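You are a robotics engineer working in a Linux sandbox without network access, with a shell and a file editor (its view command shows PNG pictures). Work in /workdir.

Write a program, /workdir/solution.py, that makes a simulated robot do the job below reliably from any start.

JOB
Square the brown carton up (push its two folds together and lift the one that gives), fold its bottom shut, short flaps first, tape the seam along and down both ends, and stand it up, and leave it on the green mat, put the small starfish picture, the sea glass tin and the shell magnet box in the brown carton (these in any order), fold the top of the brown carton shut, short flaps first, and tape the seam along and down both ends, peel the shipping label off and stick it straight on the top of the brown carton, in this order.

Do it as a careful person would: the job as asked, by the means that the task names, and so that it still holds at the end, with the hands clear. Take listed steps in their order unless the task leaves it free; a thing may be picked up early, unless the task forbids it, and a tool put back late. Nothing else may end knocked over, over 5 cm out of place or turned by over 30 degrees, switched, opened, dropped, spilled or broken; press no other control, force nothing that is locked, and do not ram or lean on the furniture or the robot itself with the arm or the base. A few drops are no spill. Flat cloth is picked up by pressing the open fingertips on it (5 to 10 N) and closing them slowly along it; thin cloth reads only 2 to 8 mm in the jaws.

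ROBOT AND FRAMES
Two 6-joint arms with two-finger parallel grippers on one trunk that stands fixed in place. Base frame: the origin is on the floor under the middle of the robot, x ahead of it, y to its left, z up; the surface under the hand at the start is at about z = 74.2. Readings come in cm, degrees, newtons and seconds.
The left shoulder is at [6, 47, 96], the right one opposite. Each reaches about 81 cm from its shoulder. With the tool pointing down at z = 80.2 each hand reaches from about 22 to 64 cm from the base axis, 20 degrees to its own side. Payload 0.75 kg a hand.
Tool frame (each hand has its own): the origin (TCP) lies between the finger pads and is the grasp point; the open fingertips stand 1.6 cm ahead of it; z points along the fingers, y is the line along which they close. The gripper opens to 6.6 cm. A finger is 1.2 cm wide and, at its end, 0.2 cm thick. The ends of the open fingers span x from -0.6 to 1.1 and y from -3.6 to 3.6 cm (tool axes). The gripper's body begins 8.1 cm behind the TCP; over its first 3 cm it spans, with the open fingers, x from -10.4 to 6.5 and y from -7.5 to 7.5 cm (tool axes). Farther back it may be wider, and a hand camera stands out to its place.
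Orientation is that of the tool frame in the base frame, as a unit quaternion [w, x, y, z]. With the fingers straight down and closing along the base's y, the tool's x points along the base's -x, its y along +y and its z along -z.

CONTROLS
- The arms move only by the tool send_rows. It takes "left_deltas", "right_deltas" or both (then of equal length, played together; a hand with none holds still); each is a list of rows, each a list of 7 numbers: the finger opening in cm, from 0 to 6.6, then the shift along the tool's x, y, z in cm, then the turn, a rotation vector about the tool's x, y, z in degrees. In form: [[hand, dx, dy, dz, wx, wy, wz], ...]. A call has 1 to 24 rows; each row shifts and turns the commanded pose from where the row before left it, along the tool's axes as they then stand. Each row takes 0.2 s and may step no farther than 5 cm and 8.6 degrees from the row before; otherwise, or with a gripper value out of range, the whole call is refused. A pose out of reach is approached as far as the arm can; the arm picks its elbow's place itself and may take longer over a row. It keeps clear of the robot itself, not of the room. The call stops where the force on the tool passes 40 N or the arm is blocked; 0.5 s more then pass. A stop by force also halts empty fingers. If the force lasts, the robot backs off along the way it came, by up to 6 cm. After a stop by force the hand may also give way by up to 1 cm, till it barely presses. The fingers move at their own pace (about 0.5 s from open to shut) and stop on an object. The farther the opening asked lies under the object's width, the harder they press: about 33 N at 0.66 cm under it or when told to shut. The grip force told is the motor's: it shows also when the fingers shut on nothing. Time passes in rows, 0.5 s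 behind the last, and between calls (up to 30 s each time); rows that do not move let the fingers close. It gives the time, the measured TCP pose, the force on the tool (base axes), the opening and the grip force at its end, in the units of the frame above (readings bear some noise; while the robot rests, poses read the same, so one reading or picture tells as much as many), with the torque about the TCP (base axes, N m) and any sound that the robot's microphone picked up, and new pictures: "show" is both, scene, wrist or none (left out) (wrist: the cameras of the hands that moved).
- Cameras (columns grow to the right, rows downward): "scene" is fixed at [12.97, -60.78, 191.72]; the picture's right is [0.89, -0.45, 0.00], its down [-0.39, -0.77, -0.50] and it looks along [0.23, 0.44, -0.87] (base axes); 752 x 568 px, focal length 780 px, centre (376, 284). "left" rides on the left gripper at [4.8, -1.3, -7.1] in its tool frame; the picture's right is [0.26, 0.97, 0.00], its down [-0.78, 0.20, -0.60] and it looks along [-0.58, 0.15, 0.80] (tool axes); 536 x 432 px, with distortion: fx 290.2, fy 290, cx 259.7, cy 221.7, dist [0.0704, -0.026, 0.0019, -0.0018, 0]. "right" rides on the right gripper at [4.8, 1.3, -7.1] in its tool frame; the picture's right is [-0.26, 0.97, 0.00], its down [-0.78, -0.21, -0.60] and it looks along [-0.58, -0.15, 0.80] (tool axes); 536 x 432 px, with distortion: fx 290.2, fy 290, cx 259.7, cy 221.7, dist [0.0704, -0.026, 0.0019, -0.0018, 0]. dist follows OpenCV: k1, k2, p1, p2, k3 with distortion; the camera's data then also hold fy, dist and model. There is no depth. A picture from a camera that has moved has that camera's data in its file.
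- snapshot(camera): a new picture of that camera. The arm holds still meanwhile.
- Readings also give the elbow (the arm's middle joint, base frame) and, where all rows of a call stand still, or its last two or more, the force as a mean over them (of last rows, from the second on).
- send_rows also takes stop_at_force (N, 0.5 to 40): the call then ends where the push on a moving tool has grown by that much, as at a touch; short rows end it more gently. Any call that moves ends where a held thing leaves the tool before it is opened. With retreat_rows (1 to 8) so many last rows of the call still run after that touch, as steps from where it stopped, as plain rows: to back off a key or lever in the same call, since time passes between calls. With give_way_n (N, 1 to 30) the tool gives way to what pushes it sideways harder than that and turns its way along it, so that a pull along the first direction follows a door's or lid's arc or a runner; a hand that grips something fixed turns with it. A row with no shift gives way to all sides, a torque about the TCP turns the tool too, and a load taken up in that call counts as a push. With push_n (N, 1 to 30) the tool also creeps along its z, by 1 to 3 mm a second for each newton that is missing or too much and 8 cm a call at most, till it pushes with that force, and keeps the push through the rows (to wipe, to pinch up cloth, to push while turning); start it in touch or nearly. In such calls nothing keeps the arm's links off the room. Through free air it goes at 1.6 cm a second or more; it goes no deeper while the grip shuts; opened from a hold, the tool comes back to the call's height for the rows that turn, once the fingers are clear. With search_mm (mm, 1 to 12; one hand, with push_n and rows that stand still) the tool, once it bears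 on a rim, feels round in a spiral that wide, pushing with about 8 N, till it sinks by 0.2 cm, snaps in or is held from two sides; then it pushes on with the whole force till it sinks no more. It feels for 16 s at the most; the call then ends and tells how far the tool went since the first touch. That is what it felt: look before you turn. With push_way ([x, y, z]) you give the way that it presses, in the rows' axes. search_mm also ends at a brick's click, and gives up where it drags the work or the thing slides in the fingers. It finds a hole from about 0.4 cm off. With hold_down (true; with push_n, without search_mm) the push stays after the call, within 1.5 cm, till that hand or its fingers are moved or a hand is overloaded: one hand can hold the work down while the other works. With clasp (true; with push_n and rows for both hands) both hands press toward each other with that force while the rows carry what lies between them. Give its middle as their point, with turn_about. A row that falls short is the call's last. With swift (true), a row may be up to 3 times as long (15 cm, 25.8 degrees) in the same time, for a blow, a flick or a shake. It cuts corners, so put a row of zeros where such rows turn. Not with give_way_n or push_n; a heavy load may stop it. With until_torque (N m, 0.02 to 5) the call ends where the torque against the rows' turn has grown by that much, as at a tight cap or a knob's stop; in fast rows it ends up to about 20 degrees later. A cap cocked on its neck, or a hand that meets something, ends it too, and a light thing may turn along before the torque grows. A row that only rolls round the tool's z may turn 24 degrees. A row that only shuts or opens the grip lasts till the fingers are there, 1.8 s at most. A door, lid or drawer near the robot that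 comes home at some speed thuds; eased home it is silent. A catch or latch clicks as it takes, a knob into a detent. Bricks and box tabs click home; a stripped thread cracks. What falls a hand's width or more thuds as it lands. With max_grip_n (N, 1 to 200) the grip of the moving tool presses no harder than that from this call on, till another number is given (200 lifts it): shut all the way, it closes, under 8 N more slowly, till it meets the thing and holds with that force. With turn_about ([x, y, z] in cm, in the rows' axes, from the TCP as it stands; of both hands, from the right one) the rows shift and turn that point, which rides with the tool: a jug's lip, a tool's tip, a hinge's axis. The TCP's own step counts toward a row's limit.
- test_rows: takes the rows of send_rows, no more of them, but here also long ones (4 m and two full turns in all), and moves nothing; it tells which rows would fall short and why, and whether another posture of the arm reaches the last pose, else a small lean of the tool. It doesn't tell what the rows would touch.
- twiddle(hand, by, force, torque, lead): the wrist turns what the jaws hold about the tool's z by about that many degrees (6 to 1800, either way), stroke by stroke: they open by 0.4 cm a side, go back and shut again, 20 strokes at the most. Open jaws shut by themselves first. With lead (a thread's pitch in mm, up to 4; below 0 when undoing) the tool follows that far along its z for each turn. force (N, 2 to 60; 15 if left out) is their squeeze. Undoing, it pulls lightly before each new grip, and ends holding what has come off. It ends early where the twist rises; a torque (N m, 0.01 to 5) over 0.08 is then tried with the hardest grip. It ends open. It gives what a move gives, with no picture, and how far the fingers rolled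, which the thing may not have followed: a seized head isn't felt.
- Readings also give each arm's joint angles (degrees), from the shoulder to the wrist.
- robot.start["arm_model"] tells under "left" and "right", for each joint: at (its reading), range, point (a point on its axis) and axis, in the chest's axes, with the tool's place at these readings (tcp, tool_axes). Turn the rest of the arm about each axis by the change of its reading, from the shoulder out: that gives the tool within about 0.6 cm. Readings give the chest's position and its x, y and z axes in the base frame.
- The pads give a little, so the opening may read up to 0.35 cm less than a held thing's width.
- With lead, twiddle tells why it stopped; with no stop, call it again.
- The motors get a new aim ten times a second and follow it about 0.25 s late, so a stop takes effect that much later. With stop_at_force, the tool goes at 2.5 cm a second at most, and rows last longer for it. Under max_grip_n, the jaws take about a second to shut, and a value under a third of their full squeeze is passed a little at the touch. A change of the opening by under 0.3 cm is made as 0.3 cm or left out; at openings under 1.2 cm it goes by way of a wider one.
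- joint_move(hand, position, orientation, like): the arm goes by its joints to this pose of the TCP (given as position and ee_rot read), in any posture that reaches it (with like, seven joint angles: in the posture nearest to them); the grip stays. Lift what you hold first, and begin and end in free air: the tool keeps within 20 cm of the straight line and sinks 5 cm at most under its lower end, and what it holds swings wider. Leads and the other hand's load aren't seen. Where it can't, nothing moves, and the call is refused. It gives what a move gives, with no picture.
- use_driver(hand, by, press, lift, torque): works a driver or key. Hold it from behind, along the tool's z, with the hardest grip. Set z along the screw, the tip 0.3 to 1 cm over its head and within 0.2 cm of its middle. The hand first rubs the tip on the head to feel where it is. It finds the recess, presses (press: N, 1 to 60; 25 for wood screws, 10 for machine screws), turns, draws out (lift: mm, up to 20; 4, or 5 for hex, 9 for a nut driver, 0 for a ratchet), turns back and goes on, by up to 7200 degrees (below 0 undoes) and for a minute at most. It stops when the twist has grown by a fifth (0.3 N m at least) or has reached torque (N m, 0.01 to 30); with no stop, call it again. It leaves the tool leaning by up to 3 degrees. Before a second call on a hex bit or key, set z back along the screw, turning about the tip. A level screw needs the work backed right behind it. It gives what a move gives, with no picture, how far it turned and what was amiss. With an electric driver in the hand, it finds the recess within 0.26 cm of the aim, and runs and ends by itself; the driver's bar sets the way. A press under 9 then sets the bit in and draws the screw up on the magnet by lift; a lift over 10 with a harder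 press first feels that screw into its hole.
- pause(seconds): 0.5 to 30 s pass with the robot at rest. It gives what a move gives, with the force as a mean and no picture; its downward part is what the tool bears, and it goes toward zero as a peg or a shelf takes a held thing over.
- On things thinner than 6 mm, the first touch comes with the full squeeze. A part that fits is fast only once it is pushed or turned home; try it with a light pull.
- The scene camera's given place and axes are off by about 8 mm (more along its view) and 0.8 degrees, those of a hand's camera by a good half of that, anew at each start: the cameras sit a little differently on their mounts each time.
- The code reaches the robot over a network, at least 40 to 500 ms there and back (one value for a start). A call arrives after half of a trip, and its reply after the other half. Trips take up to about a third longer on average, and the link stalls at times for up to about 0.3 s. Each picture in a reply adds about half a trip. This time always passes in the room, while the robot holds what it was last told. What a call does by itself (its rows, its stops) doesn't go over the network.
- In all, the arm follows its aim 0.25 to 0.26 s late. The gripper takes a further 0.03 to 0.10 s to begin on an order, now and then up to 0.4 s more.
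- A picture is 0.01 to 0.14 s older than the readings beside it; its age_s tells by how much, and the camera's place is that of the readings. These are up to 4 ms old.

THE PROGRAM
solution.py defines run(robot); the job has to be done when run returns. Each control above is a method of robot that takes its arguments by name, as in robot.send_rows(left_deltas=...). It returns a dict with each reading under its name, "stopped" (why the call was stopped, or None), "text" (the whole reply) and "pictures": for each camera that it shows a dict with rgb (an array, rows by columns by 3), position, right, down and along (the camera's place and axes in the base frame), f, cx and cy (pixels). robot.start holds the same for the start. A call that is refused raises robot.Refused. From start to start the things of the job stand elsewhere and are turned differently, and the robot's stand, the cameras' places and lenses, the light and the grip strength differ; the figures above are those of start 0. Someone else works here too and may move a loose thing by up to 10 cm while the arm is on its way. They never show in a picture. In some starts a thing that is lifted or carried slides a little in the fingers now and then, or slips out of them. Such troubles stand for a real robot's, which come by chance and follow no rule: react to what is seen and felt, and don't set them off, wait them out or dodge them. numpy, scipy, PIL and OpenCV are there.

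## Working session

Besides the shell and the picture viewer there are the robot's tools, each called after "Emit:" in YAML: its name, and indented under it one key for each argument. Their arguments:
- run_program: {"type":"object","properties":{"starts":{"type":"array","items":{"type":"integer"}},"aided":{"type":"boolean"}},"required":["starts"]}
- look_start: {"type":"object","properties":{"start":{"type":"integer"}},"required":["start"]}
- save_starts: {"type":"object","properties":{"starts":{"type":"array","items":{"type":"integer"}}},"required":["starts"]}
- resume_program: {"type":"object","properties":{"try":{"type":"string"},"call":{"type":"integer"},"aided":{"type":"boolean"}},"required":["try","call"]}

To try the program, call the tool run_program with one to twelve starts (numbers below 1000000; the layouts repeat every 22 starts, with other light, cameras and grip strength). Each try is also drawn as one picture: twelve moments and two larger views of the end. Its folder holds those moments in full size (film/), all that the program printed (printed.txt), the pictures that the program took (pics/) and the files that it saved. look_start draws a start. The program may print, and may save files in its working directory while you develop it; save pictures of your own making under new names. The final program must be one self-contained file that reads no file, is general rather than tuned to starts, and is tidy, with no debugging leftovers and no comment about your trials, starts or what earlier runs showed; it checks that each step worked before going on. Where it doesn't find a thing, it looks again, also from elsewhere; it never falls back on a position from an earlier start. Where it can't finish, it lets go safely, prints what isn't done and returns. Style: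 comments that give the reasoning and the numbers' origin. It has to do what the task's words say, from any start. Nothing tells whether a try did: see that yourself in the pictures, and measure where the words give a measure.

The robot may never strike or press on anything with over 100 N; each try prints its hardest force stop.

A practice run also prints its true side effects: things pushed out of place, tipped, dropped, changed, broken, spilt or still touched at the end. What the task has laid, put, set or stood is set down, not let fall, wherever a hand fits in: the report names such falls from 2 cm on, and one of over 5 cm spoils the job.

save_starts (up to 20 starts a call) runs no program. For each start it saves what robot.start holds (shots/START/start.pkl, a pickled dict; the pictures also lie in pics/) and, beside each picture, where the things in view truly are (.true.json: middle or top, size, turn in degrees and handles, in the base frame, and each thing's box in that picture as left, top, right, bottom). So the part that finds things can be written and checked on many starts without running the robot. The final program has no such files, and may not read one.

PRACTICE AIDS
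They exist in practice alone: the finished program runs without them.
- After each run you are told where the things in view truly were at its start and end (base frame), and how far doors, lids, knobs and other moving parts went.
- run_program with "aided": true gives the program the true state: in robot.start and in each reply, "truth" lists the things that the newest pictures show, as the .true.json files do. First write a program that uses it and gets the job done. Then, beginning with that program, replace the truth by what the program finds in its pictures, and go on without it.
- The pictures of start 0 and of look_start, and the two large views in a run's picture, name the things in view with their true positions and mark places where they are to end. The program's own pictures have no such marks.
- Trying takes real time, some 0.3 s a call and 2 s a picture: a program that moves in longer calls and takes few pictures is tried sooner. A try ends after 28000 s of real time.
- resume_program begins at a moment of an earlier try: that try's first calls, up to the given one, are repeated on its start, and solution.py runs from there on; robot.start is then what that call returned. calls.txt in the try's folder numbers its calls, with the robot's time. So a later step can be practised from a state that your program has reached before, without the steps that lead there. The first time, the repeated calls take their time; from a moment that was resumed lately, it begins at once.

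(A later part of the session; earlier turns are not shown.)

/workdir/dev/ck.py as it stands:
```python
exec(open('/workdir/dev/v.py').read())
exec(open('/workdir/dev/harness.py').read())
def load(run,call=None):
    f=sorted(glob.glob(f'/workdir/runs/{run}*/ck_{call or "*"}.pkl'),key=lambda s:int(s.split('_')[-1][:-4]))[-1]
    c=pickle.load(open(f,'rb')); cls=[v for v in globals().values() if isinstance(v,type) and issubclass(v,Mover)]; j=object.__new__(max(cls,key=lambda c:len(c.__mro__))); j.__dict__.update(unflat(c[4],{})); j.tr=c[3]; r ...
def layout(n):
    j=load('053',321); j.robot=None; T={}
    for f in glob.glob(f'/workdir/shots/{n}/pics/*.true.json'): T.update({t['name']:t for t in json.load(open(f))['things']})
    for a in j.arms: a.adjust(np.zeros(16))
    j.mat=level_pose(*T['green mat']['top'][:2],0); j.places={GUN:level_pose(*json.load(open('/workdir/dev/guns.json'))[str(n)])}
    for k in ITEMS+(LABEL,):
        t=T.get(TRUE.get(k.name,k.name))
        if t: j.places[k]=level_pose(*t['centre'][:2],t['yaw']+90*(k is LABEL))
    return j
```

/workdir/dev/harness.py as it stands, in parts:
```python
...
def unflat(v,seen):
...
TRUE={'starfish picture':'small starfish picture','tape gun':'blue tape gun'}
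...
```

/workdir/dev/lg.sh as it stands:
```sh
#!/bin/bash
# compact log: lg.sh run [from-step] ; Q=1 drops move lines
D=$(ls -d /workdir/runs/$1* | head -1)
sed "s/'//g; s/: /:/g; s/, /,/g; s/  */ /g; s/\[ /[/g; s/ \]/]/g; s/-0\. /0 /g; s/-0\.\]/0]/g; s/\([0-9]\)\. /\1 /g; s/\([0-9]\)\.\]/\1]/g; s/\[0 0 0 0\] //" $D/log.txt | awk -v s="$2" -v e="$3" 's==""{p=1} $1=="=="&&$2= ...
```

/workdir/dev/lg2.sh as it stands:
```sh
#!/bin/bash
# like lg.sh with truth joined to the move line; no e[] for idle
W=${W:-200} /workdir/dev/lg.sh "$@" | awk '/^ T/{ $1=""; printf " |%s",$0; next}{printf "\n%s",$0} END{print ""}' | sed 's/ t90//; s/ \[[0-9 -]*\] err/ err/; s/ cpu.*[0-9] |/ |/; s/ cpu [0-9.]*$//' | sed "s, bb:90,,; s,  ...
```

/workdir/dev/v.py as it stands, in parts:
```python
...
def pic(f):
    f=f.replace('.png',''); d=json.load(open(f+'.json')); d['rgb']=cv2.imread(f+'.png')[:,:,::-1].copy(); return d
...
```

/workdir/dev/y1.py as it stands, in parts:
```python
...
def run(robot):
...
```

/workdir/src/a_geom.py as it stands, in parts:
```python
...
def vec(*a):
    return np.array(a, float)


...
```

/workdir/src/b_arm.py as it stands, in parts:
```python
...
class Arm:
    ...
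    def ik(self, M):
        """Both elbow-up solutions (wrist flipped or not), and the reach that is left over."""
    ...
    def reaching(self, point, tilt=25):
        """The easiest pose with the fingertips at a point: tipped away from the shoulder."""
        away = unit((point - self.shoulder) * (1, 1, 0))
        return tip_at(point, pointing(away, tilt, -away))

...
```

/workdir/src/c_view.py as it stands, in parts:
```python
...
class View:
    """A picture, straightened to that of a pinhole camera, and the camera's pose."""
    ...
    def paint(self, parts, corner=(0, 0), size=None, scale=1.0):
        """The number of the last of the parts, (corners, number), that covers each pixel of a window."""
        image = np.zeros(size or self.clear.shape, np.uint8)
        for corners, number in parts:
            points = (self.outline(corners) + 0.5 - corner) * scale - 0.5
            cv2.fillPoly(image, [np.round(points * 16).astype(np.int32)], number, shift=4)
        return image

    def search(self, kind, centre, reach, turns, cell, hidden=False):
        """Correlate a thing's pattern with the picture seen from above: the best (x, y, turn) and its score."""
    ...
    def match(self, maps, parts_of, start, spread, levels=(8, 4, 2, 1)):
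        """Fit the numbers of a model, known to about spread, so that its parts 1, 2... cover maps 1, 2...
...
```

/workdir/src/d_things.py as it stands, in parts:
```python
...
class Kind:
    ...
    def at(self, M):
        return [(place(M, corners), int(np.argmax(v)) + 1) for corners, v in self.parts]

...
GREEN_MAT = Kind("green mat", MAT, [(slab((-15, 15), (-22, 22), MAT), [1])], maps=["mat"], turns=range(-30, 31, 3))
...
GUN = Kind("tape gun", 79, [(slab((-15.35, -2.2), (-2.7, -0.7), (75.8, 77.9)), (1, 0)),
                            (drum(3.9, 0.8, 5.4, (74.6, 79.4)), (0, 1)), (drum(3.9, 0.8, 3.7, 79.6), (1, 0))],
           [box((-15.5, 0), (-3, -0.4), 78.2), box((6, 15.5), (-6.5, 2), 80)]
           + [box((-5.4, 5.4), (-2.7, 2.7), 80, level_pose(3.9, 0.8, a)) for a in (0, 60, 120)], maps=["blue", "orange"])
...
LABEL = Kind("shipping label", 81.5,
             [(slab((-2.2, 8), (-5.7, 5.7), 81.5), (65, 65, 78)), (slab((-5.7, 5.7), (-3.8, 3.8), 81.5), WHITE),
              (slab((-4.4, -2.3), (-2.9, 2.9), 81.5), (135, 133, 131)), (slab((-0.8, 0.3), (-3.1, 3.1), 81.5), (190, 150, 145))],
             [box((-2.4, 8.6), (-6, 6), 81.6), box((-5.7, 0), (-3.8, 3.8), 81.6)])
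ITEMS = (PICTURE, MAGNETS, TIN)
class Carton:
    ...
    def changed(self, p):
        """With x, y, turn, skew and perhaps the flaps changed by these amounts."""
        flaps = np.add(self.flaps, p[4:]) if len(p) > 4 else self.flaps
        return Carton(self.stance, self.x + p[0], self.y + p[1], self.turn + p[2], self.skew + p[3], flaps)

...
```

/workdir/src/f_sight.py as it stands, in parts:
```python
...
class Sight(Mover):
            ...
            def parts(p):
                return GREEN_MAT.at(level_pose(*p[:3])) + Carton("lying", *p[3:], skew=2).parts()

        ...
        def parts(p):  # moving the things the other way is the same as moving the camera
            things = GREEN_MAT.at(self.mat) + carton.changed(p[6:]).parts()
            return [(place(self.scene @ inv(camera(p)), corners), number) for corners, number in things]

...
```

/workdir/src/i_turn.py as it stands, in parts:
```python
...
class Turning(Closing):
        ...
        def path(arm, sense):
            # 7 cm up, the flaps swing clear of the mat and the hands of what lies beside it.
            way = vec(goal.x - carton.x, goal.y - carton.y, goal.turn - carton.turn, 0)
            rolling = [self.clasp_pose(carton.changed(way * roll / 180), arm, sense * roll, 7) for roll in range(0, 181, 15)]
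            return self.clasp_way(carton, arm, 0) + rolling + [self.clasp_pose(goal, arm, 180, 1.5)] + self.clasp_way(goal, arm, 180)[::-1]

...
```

View /tmp/m.png

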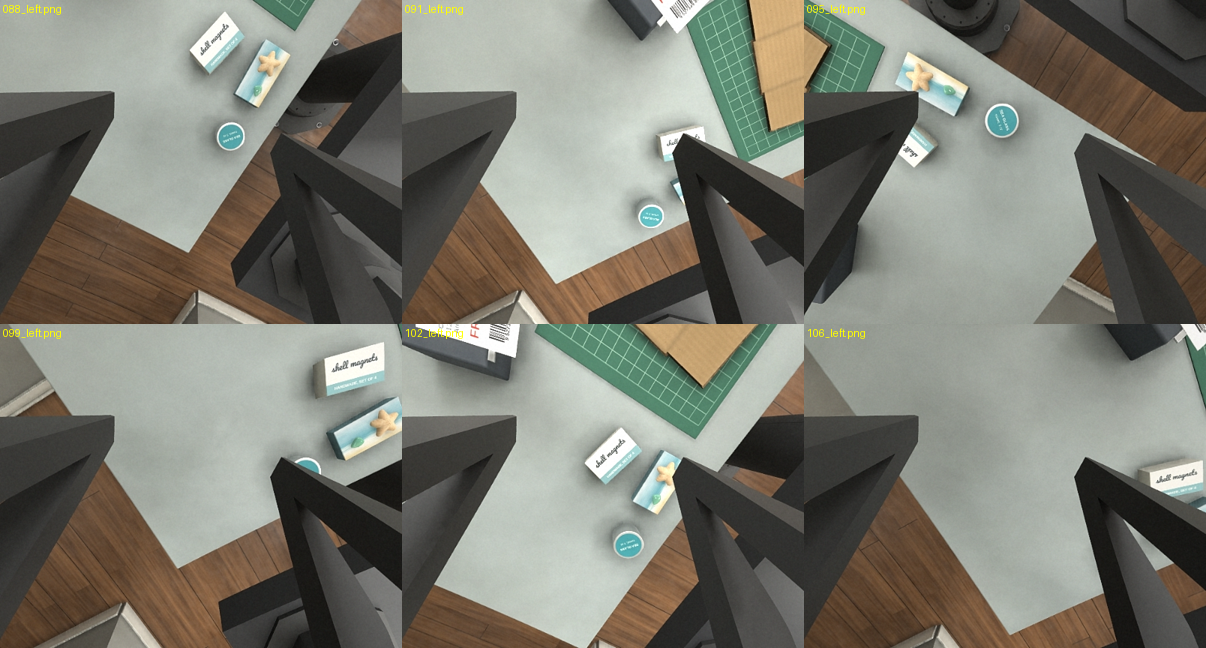

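```bash
cd /workdir && grep -h "calib \[" runs/074_start*/log.txt | cut -c1-150; dev/lg2.sh 074_start2 fold back | cut -c1-150
```

```text
   calib [5, 5] mat [ 0.1 -0.4] -0.3 [-1.   0.2 -0.5  3.8 -0.   1.9] [-0.   0.1 -0.3 -1.   1.2  2.1]
   calib [9, 9] mat [-0.1 -0.4] -0.4 [-0.9  0.  -0.2  3.8  0.   1.9] [-0.1  0.1 -0.3 -1.   1.2  2.2]
   calib [5, 5] mat [-0.  -0.2] -0.1 [-0.2 -0.2 -0.4  1.   1.5 -1.8] [ 1.1  0.1 -0.6 -3.6  0.7  5.8]
   calib [5, 5] mat [0.3 0.5] 0.7 [ 0.1 -0.2  0.3 -1.9  0.7 -2.2] [ 0.2  0.1 -0.2  2.2 -1.4  2.2]
   calib [9, 9] mat [0.3 0.7] 0.7 [-0.1 -0.2  0.4 -1.9  0.7 -2.4] [ 0.1  0.5 -0.6  2.1 -1.5  2. ]
   calib [5, 5] mat [0.1 0.7] 0.6 [ 0.7 -0.2  0.2 -3.8  1.3  0.3] [ 0.8  0.3 -0.2 -0.  -2.1 -2.4]
   calib [9, 9] mat [0.3 0.6] 0.6 [ 0.5  0.  -0.1 -3.7  1.4  0.2] [ 0.6  0.2 -0.1  0.  -2.1 -2.6]
   calib [5, 5] mat [0.3 0.4] 0.4 [-0.5 -0.3  0.1 -0.1  0.2 -0.6] [-1.4  0.3  0.2  4.6 -1.3 -0.1]
   calib [5, 5] mat [-0.3 -0.4] -0.6 [ 0.7  0.1  0.5 -0.3 -1.2 -2.6] [ 0.   0.1 -0.1 -1.6  2.8 -0.2]

== fold call 206 t 456
 carton [40.1 -6.7] turn -46.4 skew 76 err [0.3 0.9] turn 0.6 skew 0 agree 0.98 misfit 1084 | lw:75 C[33.1,-11.2,86.6] y-47
216 l[30.5 0.3 102] e[0 0 0.4] F[-1 0 0] g4.5 r[49.9 -13.7 101.9] e[0.1 0 0.3] F[4 3 2] g4.5
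217 l[30.5 0.3 96.7] e[0.1 0.1 -0.4] F[3 -5 2] g4.5 r[49.8 -13.6 97.6] e[0.1 0 0.5] F[2 1 2] g4.5
219 l[30.6 0.3 97.1] e[0.1 0.1 0] F[2 -3 0] g0.31 r[49.8 -13.7 96.7] e[0 0 -0.4] F[1 0 3] g0.32 | lw:76 C[33.1,-11.1,86.6] y-46
220 l[30.7 -0.3 97.1] e[-0.1 0.1 -0.1] F[3 -5 1] g0.32 r[49.5 -13.7 96.7] e[0.1 -0.1 -0.4] F[1 0 0] g0.31 | lw:88 C[33.9,-12.7,86.6] y-47
221 l[32.2 -2.3 96.9] e[-0.4 0.1 0] F[-7 6 -1] g0.85 r[48.4 -12.6 96.5] e[0.9 -1 -0.3] F[9 -3 0] g0.78 | lb:18 rb:14 C[34.1,-13.1,86.6] y-46
222 l[33.6 -4 96.2] e[-0.5 0 0.4] F[-7 7 2] g1.7 r[47.1 -11.1 96.2] e[1.1 -1 0.4] F[10 -4 5] g1.7 | bb:-5 fb:-3 lb:35 lw:101 rb:27 C[35.7,-14.6,86.6] 
223 l[35 -5.2 94.2] e[-0.1 -0.2 1.1] F[2 -5 8] g3.1 r[44.9 -8.6 93.7] e[0 0.3 0.6] F[2 2 12] g3.2 | bb:-3 bt:2 fb:-4 lb:65 lw:94 rb:69 C[34.9,-13.8,86
224 l[33.9 -4.1 92.7] e[-0.1 -0.3 1.8] F[-4 3 15] g0 r[45.9 -9.9 90.8] e[-0.3 0.3 -0.1] F[0 2 7] g0 | bb:-3 lb:75 lw:92 rb:97 C[34.7,-13.8,86.6] y-40
225 l[32.9 -3.1 90] e[-0.1 -0.3 2.3] F[2 -6 6] g0 r[46.8 -11 87.6] e[-0.3 0.2 -0.2] F[-4 4 7] g0 | bb:-7 bt:3 lb:111 lw:91 rb:145 C[34.0,-13.1,86.6] y
230 l[34 -2.7 95.2] e[0.6 0.5 -0.6] F[-3 4 -2] g0 r[47 -11.1 95.5] e[0.3 -0.4 -0.4] F[0 -1 -3] g0 | lb:96 lw:87 rb:96 C[33.7,-12.0,86.6] y-50
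231 l[34 -2.8 101.2] e[0.6 0.5 -0.6] F[-3 4 -2] g0 r[47 -11 101.5] e[0.3 -0.2 -0.4] F[0 1 -1] g0
 carton [40.2 -6.5] turn -50.5 skew 90 err [0.4 0.9] turn -0.5 skew 3 agree 0.98 misfit 2082
239 l[48.8 0.7 97.3] e[-0.3 -0.1 0.4] F[-4 2 -1] g0 r[31.4 -14 97.1] e[0 -0.2 0.2] F[0 -3 -1] g0
240 l[45.7 -1.9 96.4] e[-0.1 0 -0.5] F[6 -1 0] g0 r[34.5 -11.3 97.3] e[0 -0.1 0.4] F[-3 -2 2] g0 | bb:7 fb:10 lb:93 lw:87 rb:94 C[33.7,-12.0,86.6] y-4
241 l[44.5 -3 96.2] e[0.7 0.5 0] F[8 3 2] g0 r[36.3 -9.6 96.4] e[-0.2 -0.1 0.3] F[-7 -6 0] g0 | bb:20 fb:36 ft:2 lb:88 lw:88 rb:88 C[33.4,-12.3,86.6] 
242 l[42.2 -4.9 92.3] e[0.5 0.3 0.4] F[2 1 7] g0 r[38.4 -7.9 92] e[-0.3 -0.1 0.1] F[-4 -4 5] g0 | bb:86 fb:89 lw:88 C[33.6,-12.2,86.6] y-49
243 r[38.5 -7.8 92] e[-0.2 0 0.1] F[-3 -2 6] g0 | bb:88 lw:88 C[33.6,-12.2,86.6] y-49
 carton [39.9 -6.7] turn -49.7 skew 90 err [0.4 0.7] turn -0.7 skew 2 agree 0.98 misfit 1451 | bb:89 lw:88 C[33.6,-12.2,86.6] y-49
246 l[43.8 -3.5 100.7] e[-0.2 -0.2 -0.2] F[-1 0 -2] g0 | bb:49 lw:88 C[33.6,-12.2,86.6] y-49
247 l[35.8 -0.3 99.3] e[-0.2 -0.1 -0.1] F[2 -4 0] g6.6
249 l[35.7 -0.3 94.9] e[-0.3 -0.1 0.5] F[0 -1 3] g6.6 | bb:49 bt:2 lw:88 C[33.6,-12.2,86.6] y-49
250 l[35.4 -0.3 91.9] e[0.3 0.6 0.1] F[1 4 23] g6.6 | ft:2 lw:88 C[33.5,-12.3,86.6] y-49
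251 r[35.6 -10.4 97] e[0 0 0.1] F[1 2 -1] g0 | bt:-2 ft:4 lw:88 C[33.3,-12.5,86.6] y-49
== gun call 251 t 562
 spot tape gun 0.81 [50.2 -38.5] 17 err [0.4 0.6] -0
258 r[47.7 -41.3 78.2] e[0.1 0.1 0.2] F[0 0 2] g5 | bt:-2 ft:4 lw:88 C[33.2,-12.5,86.6] y-49
260 r[47.5 -40.7 74.9] e[-0.1 0 -0.1] F[0 0 1] g5
261 r[47.6 -40.7 74.9] e[0 0 -0.1] F[-1 -1 9] g2.3
262 r[66.2 -42.3 84.6] e[-0.1 -0.1 -0.9] F[0 0 -6] g2.2 | bt:-2 ft:4 lw:88 C[33.2,-12.5,86.6] y-49 G[-0.5 -0.0 0.2] tw0,-3
== tape call 262 t 582
 in hand [-0.4 0 -0.2] [0 7.4 0] agree 0.92 | bt:-2 lw:88 C[33.2,-12.5,86.6] y-49 G[-0.4 0.1 1.1] tw1,3
270 r[50.7 -19.5 96] e[-0.2 0.1 0.6] F[-4 0 -4] g2.2 | bt:-2 lw:88 C[33.2,-12.5,86.6] y-49 G[-0.3 0.1 1.2] tw0,4
 carton [39.6 -6.9] turn -49.3 skew 90 err [0.5 0.8] turn -0.3 skew 2 agree 0.98 misfit 6287
273 r[49.4 -18 87.8] e[0.1 0.2 0.6] F[0 0 -2] g2.2 | bt:-2 lw:88 C[33.2,-12.5,86.6] y-49 G[-0.4 0.1 1.1] tw1,4
277 r[49.2 -17.8 86.7] e[0.4 -0.3 -0.5] F[4 0 -6] g2.2 | bt:-2 lw:88 C[33.2,-12.5,86.6] y-49 G[-0.3 0.1 1.2] tw1,4
278 r[48.9 -17.4 86.8] e[0.4 -0.1 -0.4] F[4 0 -6] g2.2
279 r[48.8 -17.2 86.8] e[0.4 -0.1 -0.4] F[4 0 -6] g2.2 | bt:-2 lw:88 C[33.2,-12.5,86.6] y-49 G[-0.3 0.1 1.2] tw0,4
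280 r[48.5 -16.9 86.9] e[0.4 -0.2 -0.3] F[3 0 -6] g2.2 | bt:-2 lw:88 C[33.2,-12.5,86.6] y-49 G[-0.3 0.2 1.1] tw1,4
281 r[48.3 -16.7 86.9] e[0.4 -0.2 -0.3] F[4 0 -6] g2.2 | bt:-2 lw:88 C[33.2,-12.5,86.6] y-49 G[-0.3 0.1 1.1] tw1,4
282 r[48 -16.4 86.8] e[0.4 -0.2 -0.4] F[4 0 -5] g2.2
283 r[48 -16.3 86.7] e[0.5 -0.3 -0.5] F[5 -1 -6] g2.2 | bt:-2 lw:88 C[33.2,-12.5,86.6] y-49 G[-0.3 0.1 1.1] tw0,4
284 r[48 -16.3 86.8] e[0.8 -0.6 -0.4] F[6 -2 -5] g2.2
285 !! heard:rip
285 r[47.9 -16.2 86.8] e[0.3 -0.1 -0.4] F[5 -5 -5] g2.2 | bt:-2 lw:88 C[33.2,-12.5,86.6] y-49 G[-0.3 0.2 1.1] tw1,4
286 r[47.7 -16 88] e[0.1 0.2 -0.2] F[3 -4 -7] g2.2 | bt:-2 lw:88 C[33.2,-12.5,86.6] y-49 G[-0.4 0.3 1.2] tw4,4
287 !! heard:rip
287 r[47.9 -16 91.6] e[0.3 0.1 0.5] F[0 -4 -4] g2.2 | bt:-2 lw:88 C[33.2,-12.5,86.6] y-49 G[-0.3 0.2 1.1] tw3,4
288 r[47.6 -15.7 92.8] e[0 0.5 0.9] F[0 -1 -4] g2.2 | bt:-2 lw:88 C[33.2,-12.5,86.6] y-49 G[-0.3 0.2 1.1] tw4,4
289 r[47.5 -15.5 93.5] e[0 0.5 0.5] F[4 1 -5] g2.2 | bt:-2 lw:88 C[33.2,-12.5,86.6] y-49 G[-0.4 0.2 1.1] tw3,3
290 r[46.7 -14.9 93] e[0 0.2 -0.1] F[4 0 -3] g2.2 | bt:-2 lw:88 C[33.1,-12.5,86.6] y-49 G[-0.2 0.1 1.1] tw1,3
291 !! heard:rip
291 r[46.4 -14.6 92.8] e[0.4 -0.4 0] F[6 -2 2] g2.2 | bt:-2 lw:88 C[33.1,-12.5,86.6] y-49 G[-0.1 0.2 1.0] tw1,3
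292 !! heard:rip,rip,rip
292 r[40 -7.4 92.7] e[-0.4 0.4 0] F[3 1 0] g2.2 | bt:-2 lw:88 C[33.1,-12.5,86.6] y-49 G[-0.1 0.2 0.9] tw0,3
293 !! heard:rip
293 r[39.3 -6.6 92.8] e[-0.4 0.3 0] F[3 0 1] g2.2 | bt:-2 lw:88 C[33.1,-12.5,86.6] y-49 G[-0.1 0.2 0.9] tw0,2
294 r[39.3 -6.7 92.7] e[-0.4 0.2 -0.1] F[1 3 2] g2.2 | bt:-2 lw:88 C[33.1,-12.5,86.6] y-49 G[-0.0 0.2 0.9] tw-0,2
295 l[35 -1 92.7] e[-0.1 -0.1 0.1] F[1 -1 -2] g6.6 | lw:88 C[33.2,-12.4,86.6] y-49 G[-0.1 0.3 0.9] tw0,3
296 l[32.4 2 98.6] e[-0.1 -0.1 0] F[2 -2 0] g6.6 | lw:88 C[33.2,-12.4,86.6] y-49 G[-0.1 0.3 0.9] tw0,2
297 l[43.9 -3.1 95.7] e[0.1 0.3 0.3] F[-3 3 -1] g2.4 | lw:88 C[33.3,-12.4,86.6] y-49 G[-0.1 0.3 0.9] tw-0,2
300 l[43.9 -3.4 92.1] e[0.1 -0.1 0.3] F[0 -1 3] g0 | lw:88 C[33.3,-12.4,86.6] y-49 G[-0.1 0.3 1.0] tw0,2
301 l[43.8 -3.5 92.1] e[-0.1 -0.2 0.3] F[3 -3 22] g0
 carton [39.9 -6.7] turn -50.0 skew 90 err [0.6 1.0] turn -1.0 skew 2 agree 0.95 misfit 5393
304 !! heard:rip,rip
304 r[35.5 -1.5 92.7] e[-0.2 0.3 0.3] F[-1 -3 3] g2.2 | lw:88 C[33.4,-12.3,86.6] y-49 G[0.1 0.2 0.8] tw-0,3
305 !! heard:rip,rip
305 r[32.1 2 92.2] e[-1 0.7 -0.4] F[-1 -2 1] g2.2 | lw:88 C[33.4,-12.3,86.6] y-49 G[0.1 0.2 0.6] tw-0,2
306 r[32.1 2.1 92.2] e[-0.8 0.5 -0.5] F[0 -5 0] g2.2 | lw:88 C[33.4,-12.3,86.6] y-49 G[0.1 0.2 0.7] tw-0,3
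307 r[31.3 3 91.1] e[-0.7 0.3 -1.1] F[0 -4 -4] g2.2 | lw:88 C[33.5,-12.2,86.6] y-49 G[0.2 0.1 0.6] tw-0,4
308 r[31 3.9 90.4] e[0 0.1 -0.4] F[0 -5 -4] g2.2 | lw:88 C[33.5,-12.2,86.6] y-49 G[0.2 0.1 0.6] tw0,3
309 r[31.4 3.3 89.9] e[-0.1 0.1 -0.9] F[0 6 -6] g2.2 | lw:88 C[33.5,-12.2,86.6] y-49 G[0.3 0.1 0.5] tw0,3
310 r[31.7 3 89.8] e[-0.1 0.1 -1] F[0 6 -6] g2.2 | lw:88 C[33.5,-12.2,86.6] y-49 G[0.2 0.1 0.5] tw-0,3
311 r[31.8 2.9 89.8] e[-0.2 0.2 -1] F[-1 7 -6] g2.2 | lw:88 C[33.5,-12.2,86.6] y-49 G[0.2 0.1 0.6] tw-0,4
312 r[31.8 2.8 89.8] e[-0.4 0.4 -1] F[-1 8 -5] g2.2 | lw:88 C[33.5,-12.2,86.6] y-49 G[0.2 0.1 0.5] tw-0,3
313 r[31.8 2.8 89.8] e[-0.7 0.6 -1] F[-2 8 -5] g2.2
314 !! heard:rip
314 r[32.1 2.6 90.3] e[0.2 -0.2 -0.3] F[-2 0 -5] g2.2 | lw:88 C[33.5,-12.2,86.6] y-49 G[0.3 -0.1 0.6] tw-2,3
315 !! heard:rip,rip
315 r[32.1 2.6 86.1] e[0.2 -0.2 -0.6] F[-3 3 -2] g2.2 | lw:88 C[33.5,-12.2,86.6] y-49 G[0.4 -0.1 0.6] tw-2,4
316 r[31.2 3.7 85.8] e[-0.1 0.2 -0.8] F[0 5 -6] g2.2 | lw:88 C[33.5,-12.2,86.6] y-49 G[0.3 0.1 0.6] tw-2,3
317 r[27.7 7.8 86.2] e[0 0 -0.7] F[1 4 -5] g2.2 | lw:88 C[33.5,-12.2,86.6] y-49 G[0.1 0.2 0.6] tw-1,1
318 !! heard:snap
318 r[26 9.8 86.8] e[-0.1 0.1 -0.7] F[0 5 -5] g2.2 | lw:88 C[33.5,-12.2,86.6] y-49 G[0.1 0.1 0.5] tw-1,1
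319 l[43.6 -3.3 92.4] e[-0.2 0 -0.2] F[-1 1 -2] g0 | lw:88 C[33.5,-12.2,86.6] y-49 G[0.1 0.3 0.5] tw-1,0
320 l[42.6 3.5 98] e[0 0 -0.4] F[4 -3 0] g0 r[29.4 6.2 98.1] e[0.1 0.3 -0.3] F[2 5 -4] g2.2 | lw:88 C[33.5,-12.2,86.6] y-49 G[0.2 0.2 0.5] tw-0,0
321 r[48.6 -15.8 98] e[1.8 -0.9 -0.4] F[-3 -1 -4] g2.2 | lw:88 C[33.5,-12.2,86.6] y-49 G[0.1 0.2 0.8] tw-0,-0
322 r[49.4 -16.9 98] e[1.8 -1 -0.4] F[-3 0 -4] g2.2 | lw:88 C[33.5,-12.2,86.6] y-49 G[0.0 0.1 0.9] tw0,0
== back call 322 t 694
```

```bash
cd /workdir && cat src/e_calib.py | head -60; cat dev/v.py; dev/lg2.sh 074_start2 square stand | cut -c1-150 | tail -22
```

```text
# ----------------------------------------------------------------------------
# Calibration.  The hands lie degrees off their readings because the joints'
# zeros are off.  The mat's 2 cm grid shows where a hand's camera truly is, so a
# few pictures of it give those errors, and with them the hands' places to 1 mm.
# ----------------------------------------------------------------------------
ARM_DOUBT = vec(1, 0.5, 0.5, 2.5, 1.8, 2.5, 0.6, 0.3, 0.25, 0.3, 0.3, 0.4, 0.4, 0.25, 0.4, 0.4)  # for Arm.adjust
MAT_DOUBT = vec(2, 2, 1)


def read_grid(view, mat, carton):
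    """Rays to the grid's lines, the axis across each line and its place on that axis; None if unclear."""
    shade = cv2.GaussianBlur(np.log(view.rgb[..., 0].astype(np.float32) + 8), (0, 0), 0.8)
    green = cv2.morphologyEx(np.float32(view.green > 0.5), cv2.MORPH_CLOSE, np.ones((9, 9)))
    slope = cv2.Sobel(shade, -1, 1, 0) + 1j * cv2.Sobel(shade, -1, 0, 1)
    real, imaginary, total = (cv2.GaussianBlur(np.float32(a), (0, 0), 2)
                              for a in ((slope ** 2).real, (slope ** 2).imag, abs(slope) ** 2))
    on_line = (cv2.morphologyEx(shade, cv2.MORPH_TOPHAT, np.ones((7, 7))) > 0.2) & (np.hypot(real, imaginary) > 0.8 * total)
    row, column = np.nonzero(on_line & (cv2.erode(green, np.ones((7, 7))) > 0))
    if len(row) < 500:
        return None
    some = np.linspace(0, len(row) - 1, 1500).astype(int)
    row, column, each = row[some], column[some], np.arange(len(some))
    angle = np.arctan2(imaginary[row, column], real[row, column]) / 2
    rays = np.column_stack([column, row, np.ones(len(row))]) @ inv(view.K).T
    normals = np.cross(rays, np.column_stack([-np.sin(angle), np.cos(angle), 0 * angle]))
    normals /= norm(normals, axis=1)[:, None]

    # The lines' directions give the camera's turn, their spacing its height and their phase its place in a cell.
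    top = shifted(mat, MAT * Z)
    guess = inv(top) @ view.pose
    R = guess[:3, :3]
    for scale in (0.1, 0.03):
        across = 1 - np.abs(normals @ R.T)[:, :2].argmin(1)
        R = rot_exp(solve(lambda w: (normals @ (rot_exp(w) @ R).T)[each, 1 - across], np.zeros(3), scale)) @ R
    down = rays @ R.T
    offsets, heights = down[each, across] / -down[:, 2], guess[2, 3] + np.arange(-2.5, 2.5, 0.04)
    waves = np.array([[np.exp(1j * np.pi * h * offsets[across == k]).sum() for k in (0, 1)] for h in heights])
    best = np.abs(waves).sum(1).argmax()
    first = vec(*(guess[:2, 3] + wrap(-np.angle(waves[best]) / np.pi - guess[:2, 3], 2)), heights[best], 0, 0, 0)

    def camera(p):
        return pose(p[:3], rot_exp(p[3:]) @ R)

    def misses(p):
        at, pixel = on_grid(camera(p), rays, across)
        return wrap(at, 2) / pixel

    fit = solve(misses, first, 1.5, 15)
    good = np.abs(misses(fit)) < 2.5
    if good.mean() < 0.8 or min((across[good] == k).sum() for k in (0, 1)) < 150:
        return None

    # Which cell it is, the edges of mat and carton tell.
    parts, wrong = GREEN_MAT.at(mat) + carton.parts(), {}
    for cell in [(dx, dy, 0) for dx in range(-6, 7, 2) for dy in range(-6, 7, 2)]:
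        view.pose = top @ pose(cell) @ camera(fit)
        model = view.paint(parts)
        wrong[cell] = ((((model == 1) != (green > 0)) | (model == 2) & (view.card < 0.5)) * view.clear).sum()
    cell, second = sorted(wrong, key=wrong.get)[:2]
    if wrong[second] < wrong[cell] + 1200:
import sys,json,pickle,glob,time,os
os.chdir('/workdir')
for f in sorted(glob.glob('src/[a-y]_*.py')): exec(compile(open(f).read(),f,'exec'))
np.set_printoptions(precision=2, suppress=True, linewidth=200)
def pic(f):
    f=f.replace('.png',''); d=json.load(open(f+'.json')); d['rgb']=cv2.imread(f+'.png')[:,:,::-1].copy(); return d
def things(s): return {t['name']:t for t in json.load(open(f'shots/{s}/pics/000_scene.true.json'))['things']}
def overlay(v,parts,col=(255,0,255)):
    im=v.rgb.copy(); p=v.paint(parts); e=cv2.morphologyEx(p,cv2.MORPH_GRADIENT,np.ones((2,2)))>0; im[e]=col; return im
def mont(ims,cols,sc=1,out='tmp/m.png'):
    ims=[cv2.resize(i,None,fx=sc,fy=sc,interpolation=cv2.INTER_AREA if sc<1 else cv2.INTER_CUBIC) for i in ims]; h=max(i.shape[0] for i in ims); w=max(i.shape[1] for i in ims)
    M=np.zeros((h*((len(ims)+cols-1)//cols),w*cols,3),'u1')
    for k,i in enumerate(ims): M[k//cols*h:k//cols*h+i.shape[0],k%cols*w:k%cols*w+i.shape[1]]=i
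    cv2.imwrite(out,M[:,:,::-1])
def flat_truth(T):
    t=T['brown carton inside']; R=rot(Z,t['yaw']); c=vec(*t['top'])+R@vec(7.5,4.24,0); return Carton('lying',c[0],c[1],t['yaw'],2)
105 l[44.8 9.8 75.4] e[-0.2 0.1 0.3] F[0 0 9] g0 r[38.7 -10.4 75.6] e[0.3 -0.1 0.5] F[-2 -3 15] g0 | lw:2 C[44.2,6.6,74.4] y-109 t0
106 l[42.5 -0.5 75.4] e[0.5 0.8 0.3] F[-1 7 10] g0 r[32 -19.5 75.7] e[0.5 0 0.6] F[1 4 6] g0 | lw:2 C[41.4,-3.4,74.4] y-120 t0
107 !! right hand out of reach,approached as far as the arm can:row 1 (row 1:the arm cant take that pose from this posture; short by 0.5 cm and 1.0 de
107 l[42.2 -0.8 75.5] e[0.2 0.6 -0.4] F[1 4 2] g0 r[32 -19.7 75.7] e[0.5 -0.2 -0.2] F[1 1 3] g0 | lw:2 C[41.2,-3.4,74.4] y-119 t0
110 l[42.1 -0.8 80] e[0.1 0.6 -1.1] F[0 0 -2] g0 r[31.3 -19.8 80.4] e[-0.2 -0.3 -0.7] F[0 0 -3] g0 | lw:2 C[41.1,-3.5,74.4] y-119 t0
 carton [37.7 -9.4] turn -118.7 skew 3 err [0.2 0.6] turn 0.3 skew 1 agree 0.97 misfit 1632
 carton [37.7 -9.5] turn -118.6 skew 3 err [0.2 0.5] turn 0.4 skew 1 agree 0.98 misfit 1415
121 l[47.5 8.4 81.3] e[0.1 -0.1 0.1] F[6 -4 0] g0 r[27.7 -27.8 80.8] e[0 0 0] F[2 2 -2] g0
122 l[47.2 8 76.1] e[-0.1 -0.1 0.4] F[0 2 0] g0 r[27.9 -27.3 75.9] e[-0.1 0 0.1] F[-2 -1 1] g0
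124 l[47 7.9 74.2] e[-0.1 0 0] F[-6 6 8] g0 r[28.1 -27 74.8] e[0.1 0 0] F[-2 -1 1] g0
125 l[47.1 7.7 74.1] e[0.5 0.7 -0.1] F[-4 9 8] g0 r[28.7 -26 74.9] e[0 0 0.1] F[-1 -1 2] g0
126 l[46.8 6.9 74.2] e[0.1 -0.1 0] F[6 20 8] g0 r[29.2 -25.6 75] e[0.5 0.4 0.3] F[-12 -19 2] g0 | lw:2 C[41.2,-3.3,74.4] y-119 t0
127 l[46.8 6.9 74.2] e[0.2 0 0] F[8 20 8] g0 r[29.2 -25.4 76.8] e[0.3 0.1 0] F[-10 -19 0] g0 | lw:9 C[41.3,-3.3,74.4] y-119 t0
128 l[47 7.1 74.2] e[0.4 0.2 0] F[2 6 8] g0 r[29.9 -24 80.9] e[-0.1 -0.3 -0.3] F[-1 -5 0] g0 | lw:26 C[41.4,-3.1,74.4] y-119 t0
129 l[47.1 7.3 74.1] e[0.5 0.4 -0.1] F[-3 5 4] g0 r[35.7 -13.4 89.5] e[0.1 -0.1 0.6] F[-2 -4 8] g0 | lw:85 C[41.5,-2.9,74.5] y-120 t1
130 l[47.1 7.3 74.2] e[0.5 0.4 0] F[-3 5 3] g0 r[36.3 -12.2 89.6] e[0.1 0 0.6] F[-2 -4 7] g0 | C[41.5,-2.9,74.5] y-120 t1
131 l[44.7 3.5 86.3] e[0.2 0.4 -0.9] F[1 1 -2] g0 r[36.2 -12.4 89.5] e[0.1 -0.1 0.3] F[-1 -1 2] g0 | lw:125 C[40.2,-5.0,80.6] y-118 t35
132 l[45.9 5.8 81.2] e[0.1 0.3 -0.3] F[0 2 0] g0 r[36.1 -12.4 89.6] e[0 0 0.4] F[0 0 1] g0 | lw:110 C[40.9,-3.8,78.0] y-118 t19
133 l[47.6 9 78.3] e[-0.2 0 -0.6] F[5 -3 -3] g0 r[32.9 -18.4 91] e[0 -0.2 -0.1] F[2 2 0] g0 | lw:77 C[41.1,-3.3,74.4] y-119 t0
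134 l[48.3 10.3 81.6] e[-0.1 0 -0.6] F[0 1 -1] g0 r[31.2 -21.2 93.1] e[-0.1 -0.1 -0.1] F[2 1 -1] g0
 carton [40.4 -4.1] turn -117.8 skew 76 err [0.1 0.6] turn 1.2 skew -1 agree 0.97 misfit 2103 | C[41.1,-3.3,74.4] y-119 t0
== stand call 139 t 304
```

```bash
cd /workdir && cat >> dev/ck.py <<'E'
def looks(run):
    """[(call, camera, View, state, truth)] of a run."""
    d=glob.glob(f'/workdir/runs/{run}')[0]; out=[]; f=open(d+'/looks.pkl','rb'); cnt={}
    files={c:sorted(glob.glob(d+f'/pics/*_{c}.png'),key=lambda s:int(os.path.basename(s).split('_')[0])) for c in('scene','left','right')}
    for c in files: files[c]=[x for x in files[c] if not os.path.basename(x).startswith('000_')]
    while True:
        try: n,cam,P,clear,st,arms,tr=pickle.load(f)
        except EOFError: break
        k=cnt[cam]=cnt.get(cam,-1)+1
        def make(fn=files[cam][k],P=P,clear=clear):
            v=View(pic(fn)); v.pose=P; v.clear=np.unpackbits(clear)[:v.clear.size].reshape(v.clear.shape).astype(np.float32); v.file=fn; return v
        out.append((n,cam,make,unflat(st,{}),tr))
    return out
E
cat > /tmp/t.py <<'E'
exec(open('/workdir/dev/ck.py').read())
a=Arm('right')
for z in (75,84.5):
    for d in (30,36,42,48,54,60):
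        print(z,d,[int(a.ik(a.reaching(vec(6+d*.7071,-47+d*.7071,z),t))[0][0][4]) for t in (-5,5,15,25)],end=' | ')
    print()
for r in (0,1,2,3,7,10):
    L=looks(f'074_start{r}'); j=load(f'074_start{r}')
    n,cam,mk,st,tr=[l for l in L if l[1]=='scene'][1]; v=mk(); v.pose=j.scene; out=''
    hidden=cv2.dilate(np.uint8((v.paint(GREEN_MAT.at(j.mat))>0)&(v.green>0.3)),np.ones((5,5)))>0
    for k in ITEMS+(LABEL,GUN):
        t=time.time(); p,s=v.search(k,(50,-35 if k is GUN else 32),25,k.turns,0.4,hidden); T=j.tr.get(TRUE.get(k.name,k.name)); T=tr.get(TRUE.get(k.name,k.name))
        out+=' %s %.2f %s'%(k.name[:5],s,np.round(p[:2]-T['centre'][:2],1) if T else p)
    print(r,out,'%.1fs'%(time.time()-t))
E
timeout 300 python3 /tmp/t.py
```

```text
75 30 [37, 22, 7, 9] | 75 36 [44, 29, 14, 2] | 75 42 [51, 36, 21, 4] | 75 48 [61, 45, 29, 12] | 75 54 [73, 55, 37, 20] | 75 60 [95, 69, 49, 30] | 
84.5 30 [55, 43, 30, 16] | 84.5 36 [59, 46, 33, 18] | 84.5 42 [65, 51, 37, 22] | 84.5 48 [73, 58, 43, 27] | 84.5 54 [85, 67, 50, 33] | 84.5 60 [103, 82, 60, 42] | 
0  starf 0.66 [-0.1 -0.4] shell 0.80 [ 0.1 -0.1] sea g 0.94 [ 0.4 -0.1] shipp 0.70 [ 0.6 -0.3] tape  0.66 [ 48.2 -40.7  30. ] 0.9s
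1  starf 0.45 [ 17.7 -16.5] shell 0.54 [  7.4 -21.9] sea g 0.48 [ 17.8 -17.6] shipp 0.53 [-25.7  26. ] tape  0.01 [ 32.6  -6.8 260. ] 0.8s
2  starf 0.73 [-0.1  1. ] shell 0.71 [0.1 1.5] sea g 0.94 [0.5 2.4] shipp 0.75 [0.5 2. ] tape  0.53 [ 52.6 -40.2  60. ] 0.9s
3  starf 0.63 [-0.2  0.1] shell 0.73 [-0.2  0.7] sea g 0.94 [-0.2  0.9] shipp 0.77 [0.2 1.1] tape  0.35 [ 45.7 -33.8 260. ] 0.9s
7  starf 0.72 [ 0.  -0.3] shell 0.77 [-0.4  0.2] sea g 0.93 [0.1 0.5] shipp 0.68 [0.1 0. ] tape  0.53 [ 48.  -42.3  10. ] 0.4s
10  starf 0.63 [-0.3  0.7] shell 0.63 [0.2 1.1] sea g 0.93 [0.5 1.3] shipp 0.62 [0.5 0.9] tape  0.58 [ 62.2 -41.6 350. ] 0.6s
```

```bash
cd /workdir && cat > /tmp/t.py <<'E'
exec(open('/workdir/dev/ck.py').read())
for r in (0,2,3,10):
    L=looks(f'074_start{r}'); out=''
    S=[l for l in L if l[1]=='scene']
    for l,nx in zip(S[2:],S[3:]+[None]):
        n,cam,mk,st,tr=l; v=mk(); c=st['carton']
        spread=(4,4,10,30 if c.stance=='lying' else 3)+(10,)*4*(c.stance!='lying')
        fit,ag=v.match([v.green,v.card],lambda p:GREEN_MAT.at(st['mat'])+c.changed(p).parts(),np.zeros(len(spread)),spread,(16,8,4,2,1))
        m=(v.paint(GREEN_MAT.at(st['mat'])+c.changed(fit).parts())==2); near=cv2.dilate(np.uint8(m),np.ones((61,61)))>0
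        s=v.card*v.clear*near; m=m*v.clear
        out+=' %d:%.2f/%.2f/%dk'%(n,np.minimum(s,m).sum()/np.maximum(s,m).sum(),ag,m.sum()/1000)
    print(r,out)
E
timeout 500 python3 /tmp/t.py
```

```text
0  88:0.98/0.99/22k 96:0.98/0.99/21k 103:0.99/0.99/29k 124:0.98/0.99/25k 131:0.98/0.98/25k 147:0.97/0.98/28k 192:0.97/0.93/28k 201:0.97/0.98/18k 227:0.97/0.99/21k 234:0.97/0.99/12k 268:0.97/0.96/21k
2  102:0.97/0.97/28k 112:0.96/0.97/36k 120:0.98/0.98/42k 139:0.97/0.97/44k 145:0.97/0.97/44k 159:0.97/0.98/57k 206:0.97/0.98/57k 215:0.98/0.98/34k 238:0.97/0.98/41k 245:0.97/0.98/27k 269:0.91/0.98/40k 272:0.97/0.98/40k 303:0.91/0.96/23k 339:0.98/0.98/41k 347:0.98/0.98/28k 355:0.98/0.98/28k 361:0.98/0.98/27k 369:0.98/0.98/27k 376:0.98/0.98/27k 384:0.97/0.98/27k 394:0.98/0.98/27k 415:0.97/0.98/32k 424:0.98/0.99/25k 448:0.95/0.98/43k 464:0.89/0.96/39k 489:0.92/0.96/41k 516:0.87/0.93/42k 532:0.93/0.96/27k 557:0.89/0.93/38k 564:0.97/0.98/18k 588:0.89/0.98/27k 591:0.97/0.98/28k 618:0.91/0.97/14k 649:0.98/0.98/29k 657:0.98/0.98/17k 665:0.98/0.99/17k 686:0.83/0.91/27k 736:0.81/0.91/27k 738:0.81/0.91/27k
3  105:0.97/0.98/33k 115:0.98/0.98/35k 122:0.98/0.99/47k 141:0.83/0.87/48k
10  109:0.96/0.97/8k 117:0.95/0.97/8k 124:0.96/0.98/13k 145:0.96/0.97/14k 152:0.96/0.97/13k 166:0.94/0.97/10k 203:0.94/0.87/10k 212:0.95/0.98/4k 238:0.93/0.96/9k 245:0.97/0.98/5k 269:0.86/0.97/4k 272:0.92/0.97/4k 300:0.92/0.97/8k 330:0.96/0.98/8k 338:0.96/0.98/4k 346:0.97/0.98/6k 351:0.97/0.98/6k 359:0.97/0.98/6k 369:0.97/0.97/9k 390:0.96/0.98/10k 399:0.96/0.97/7k 419:0.94/0.96/13k 492:0.95/0.97/7k
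```

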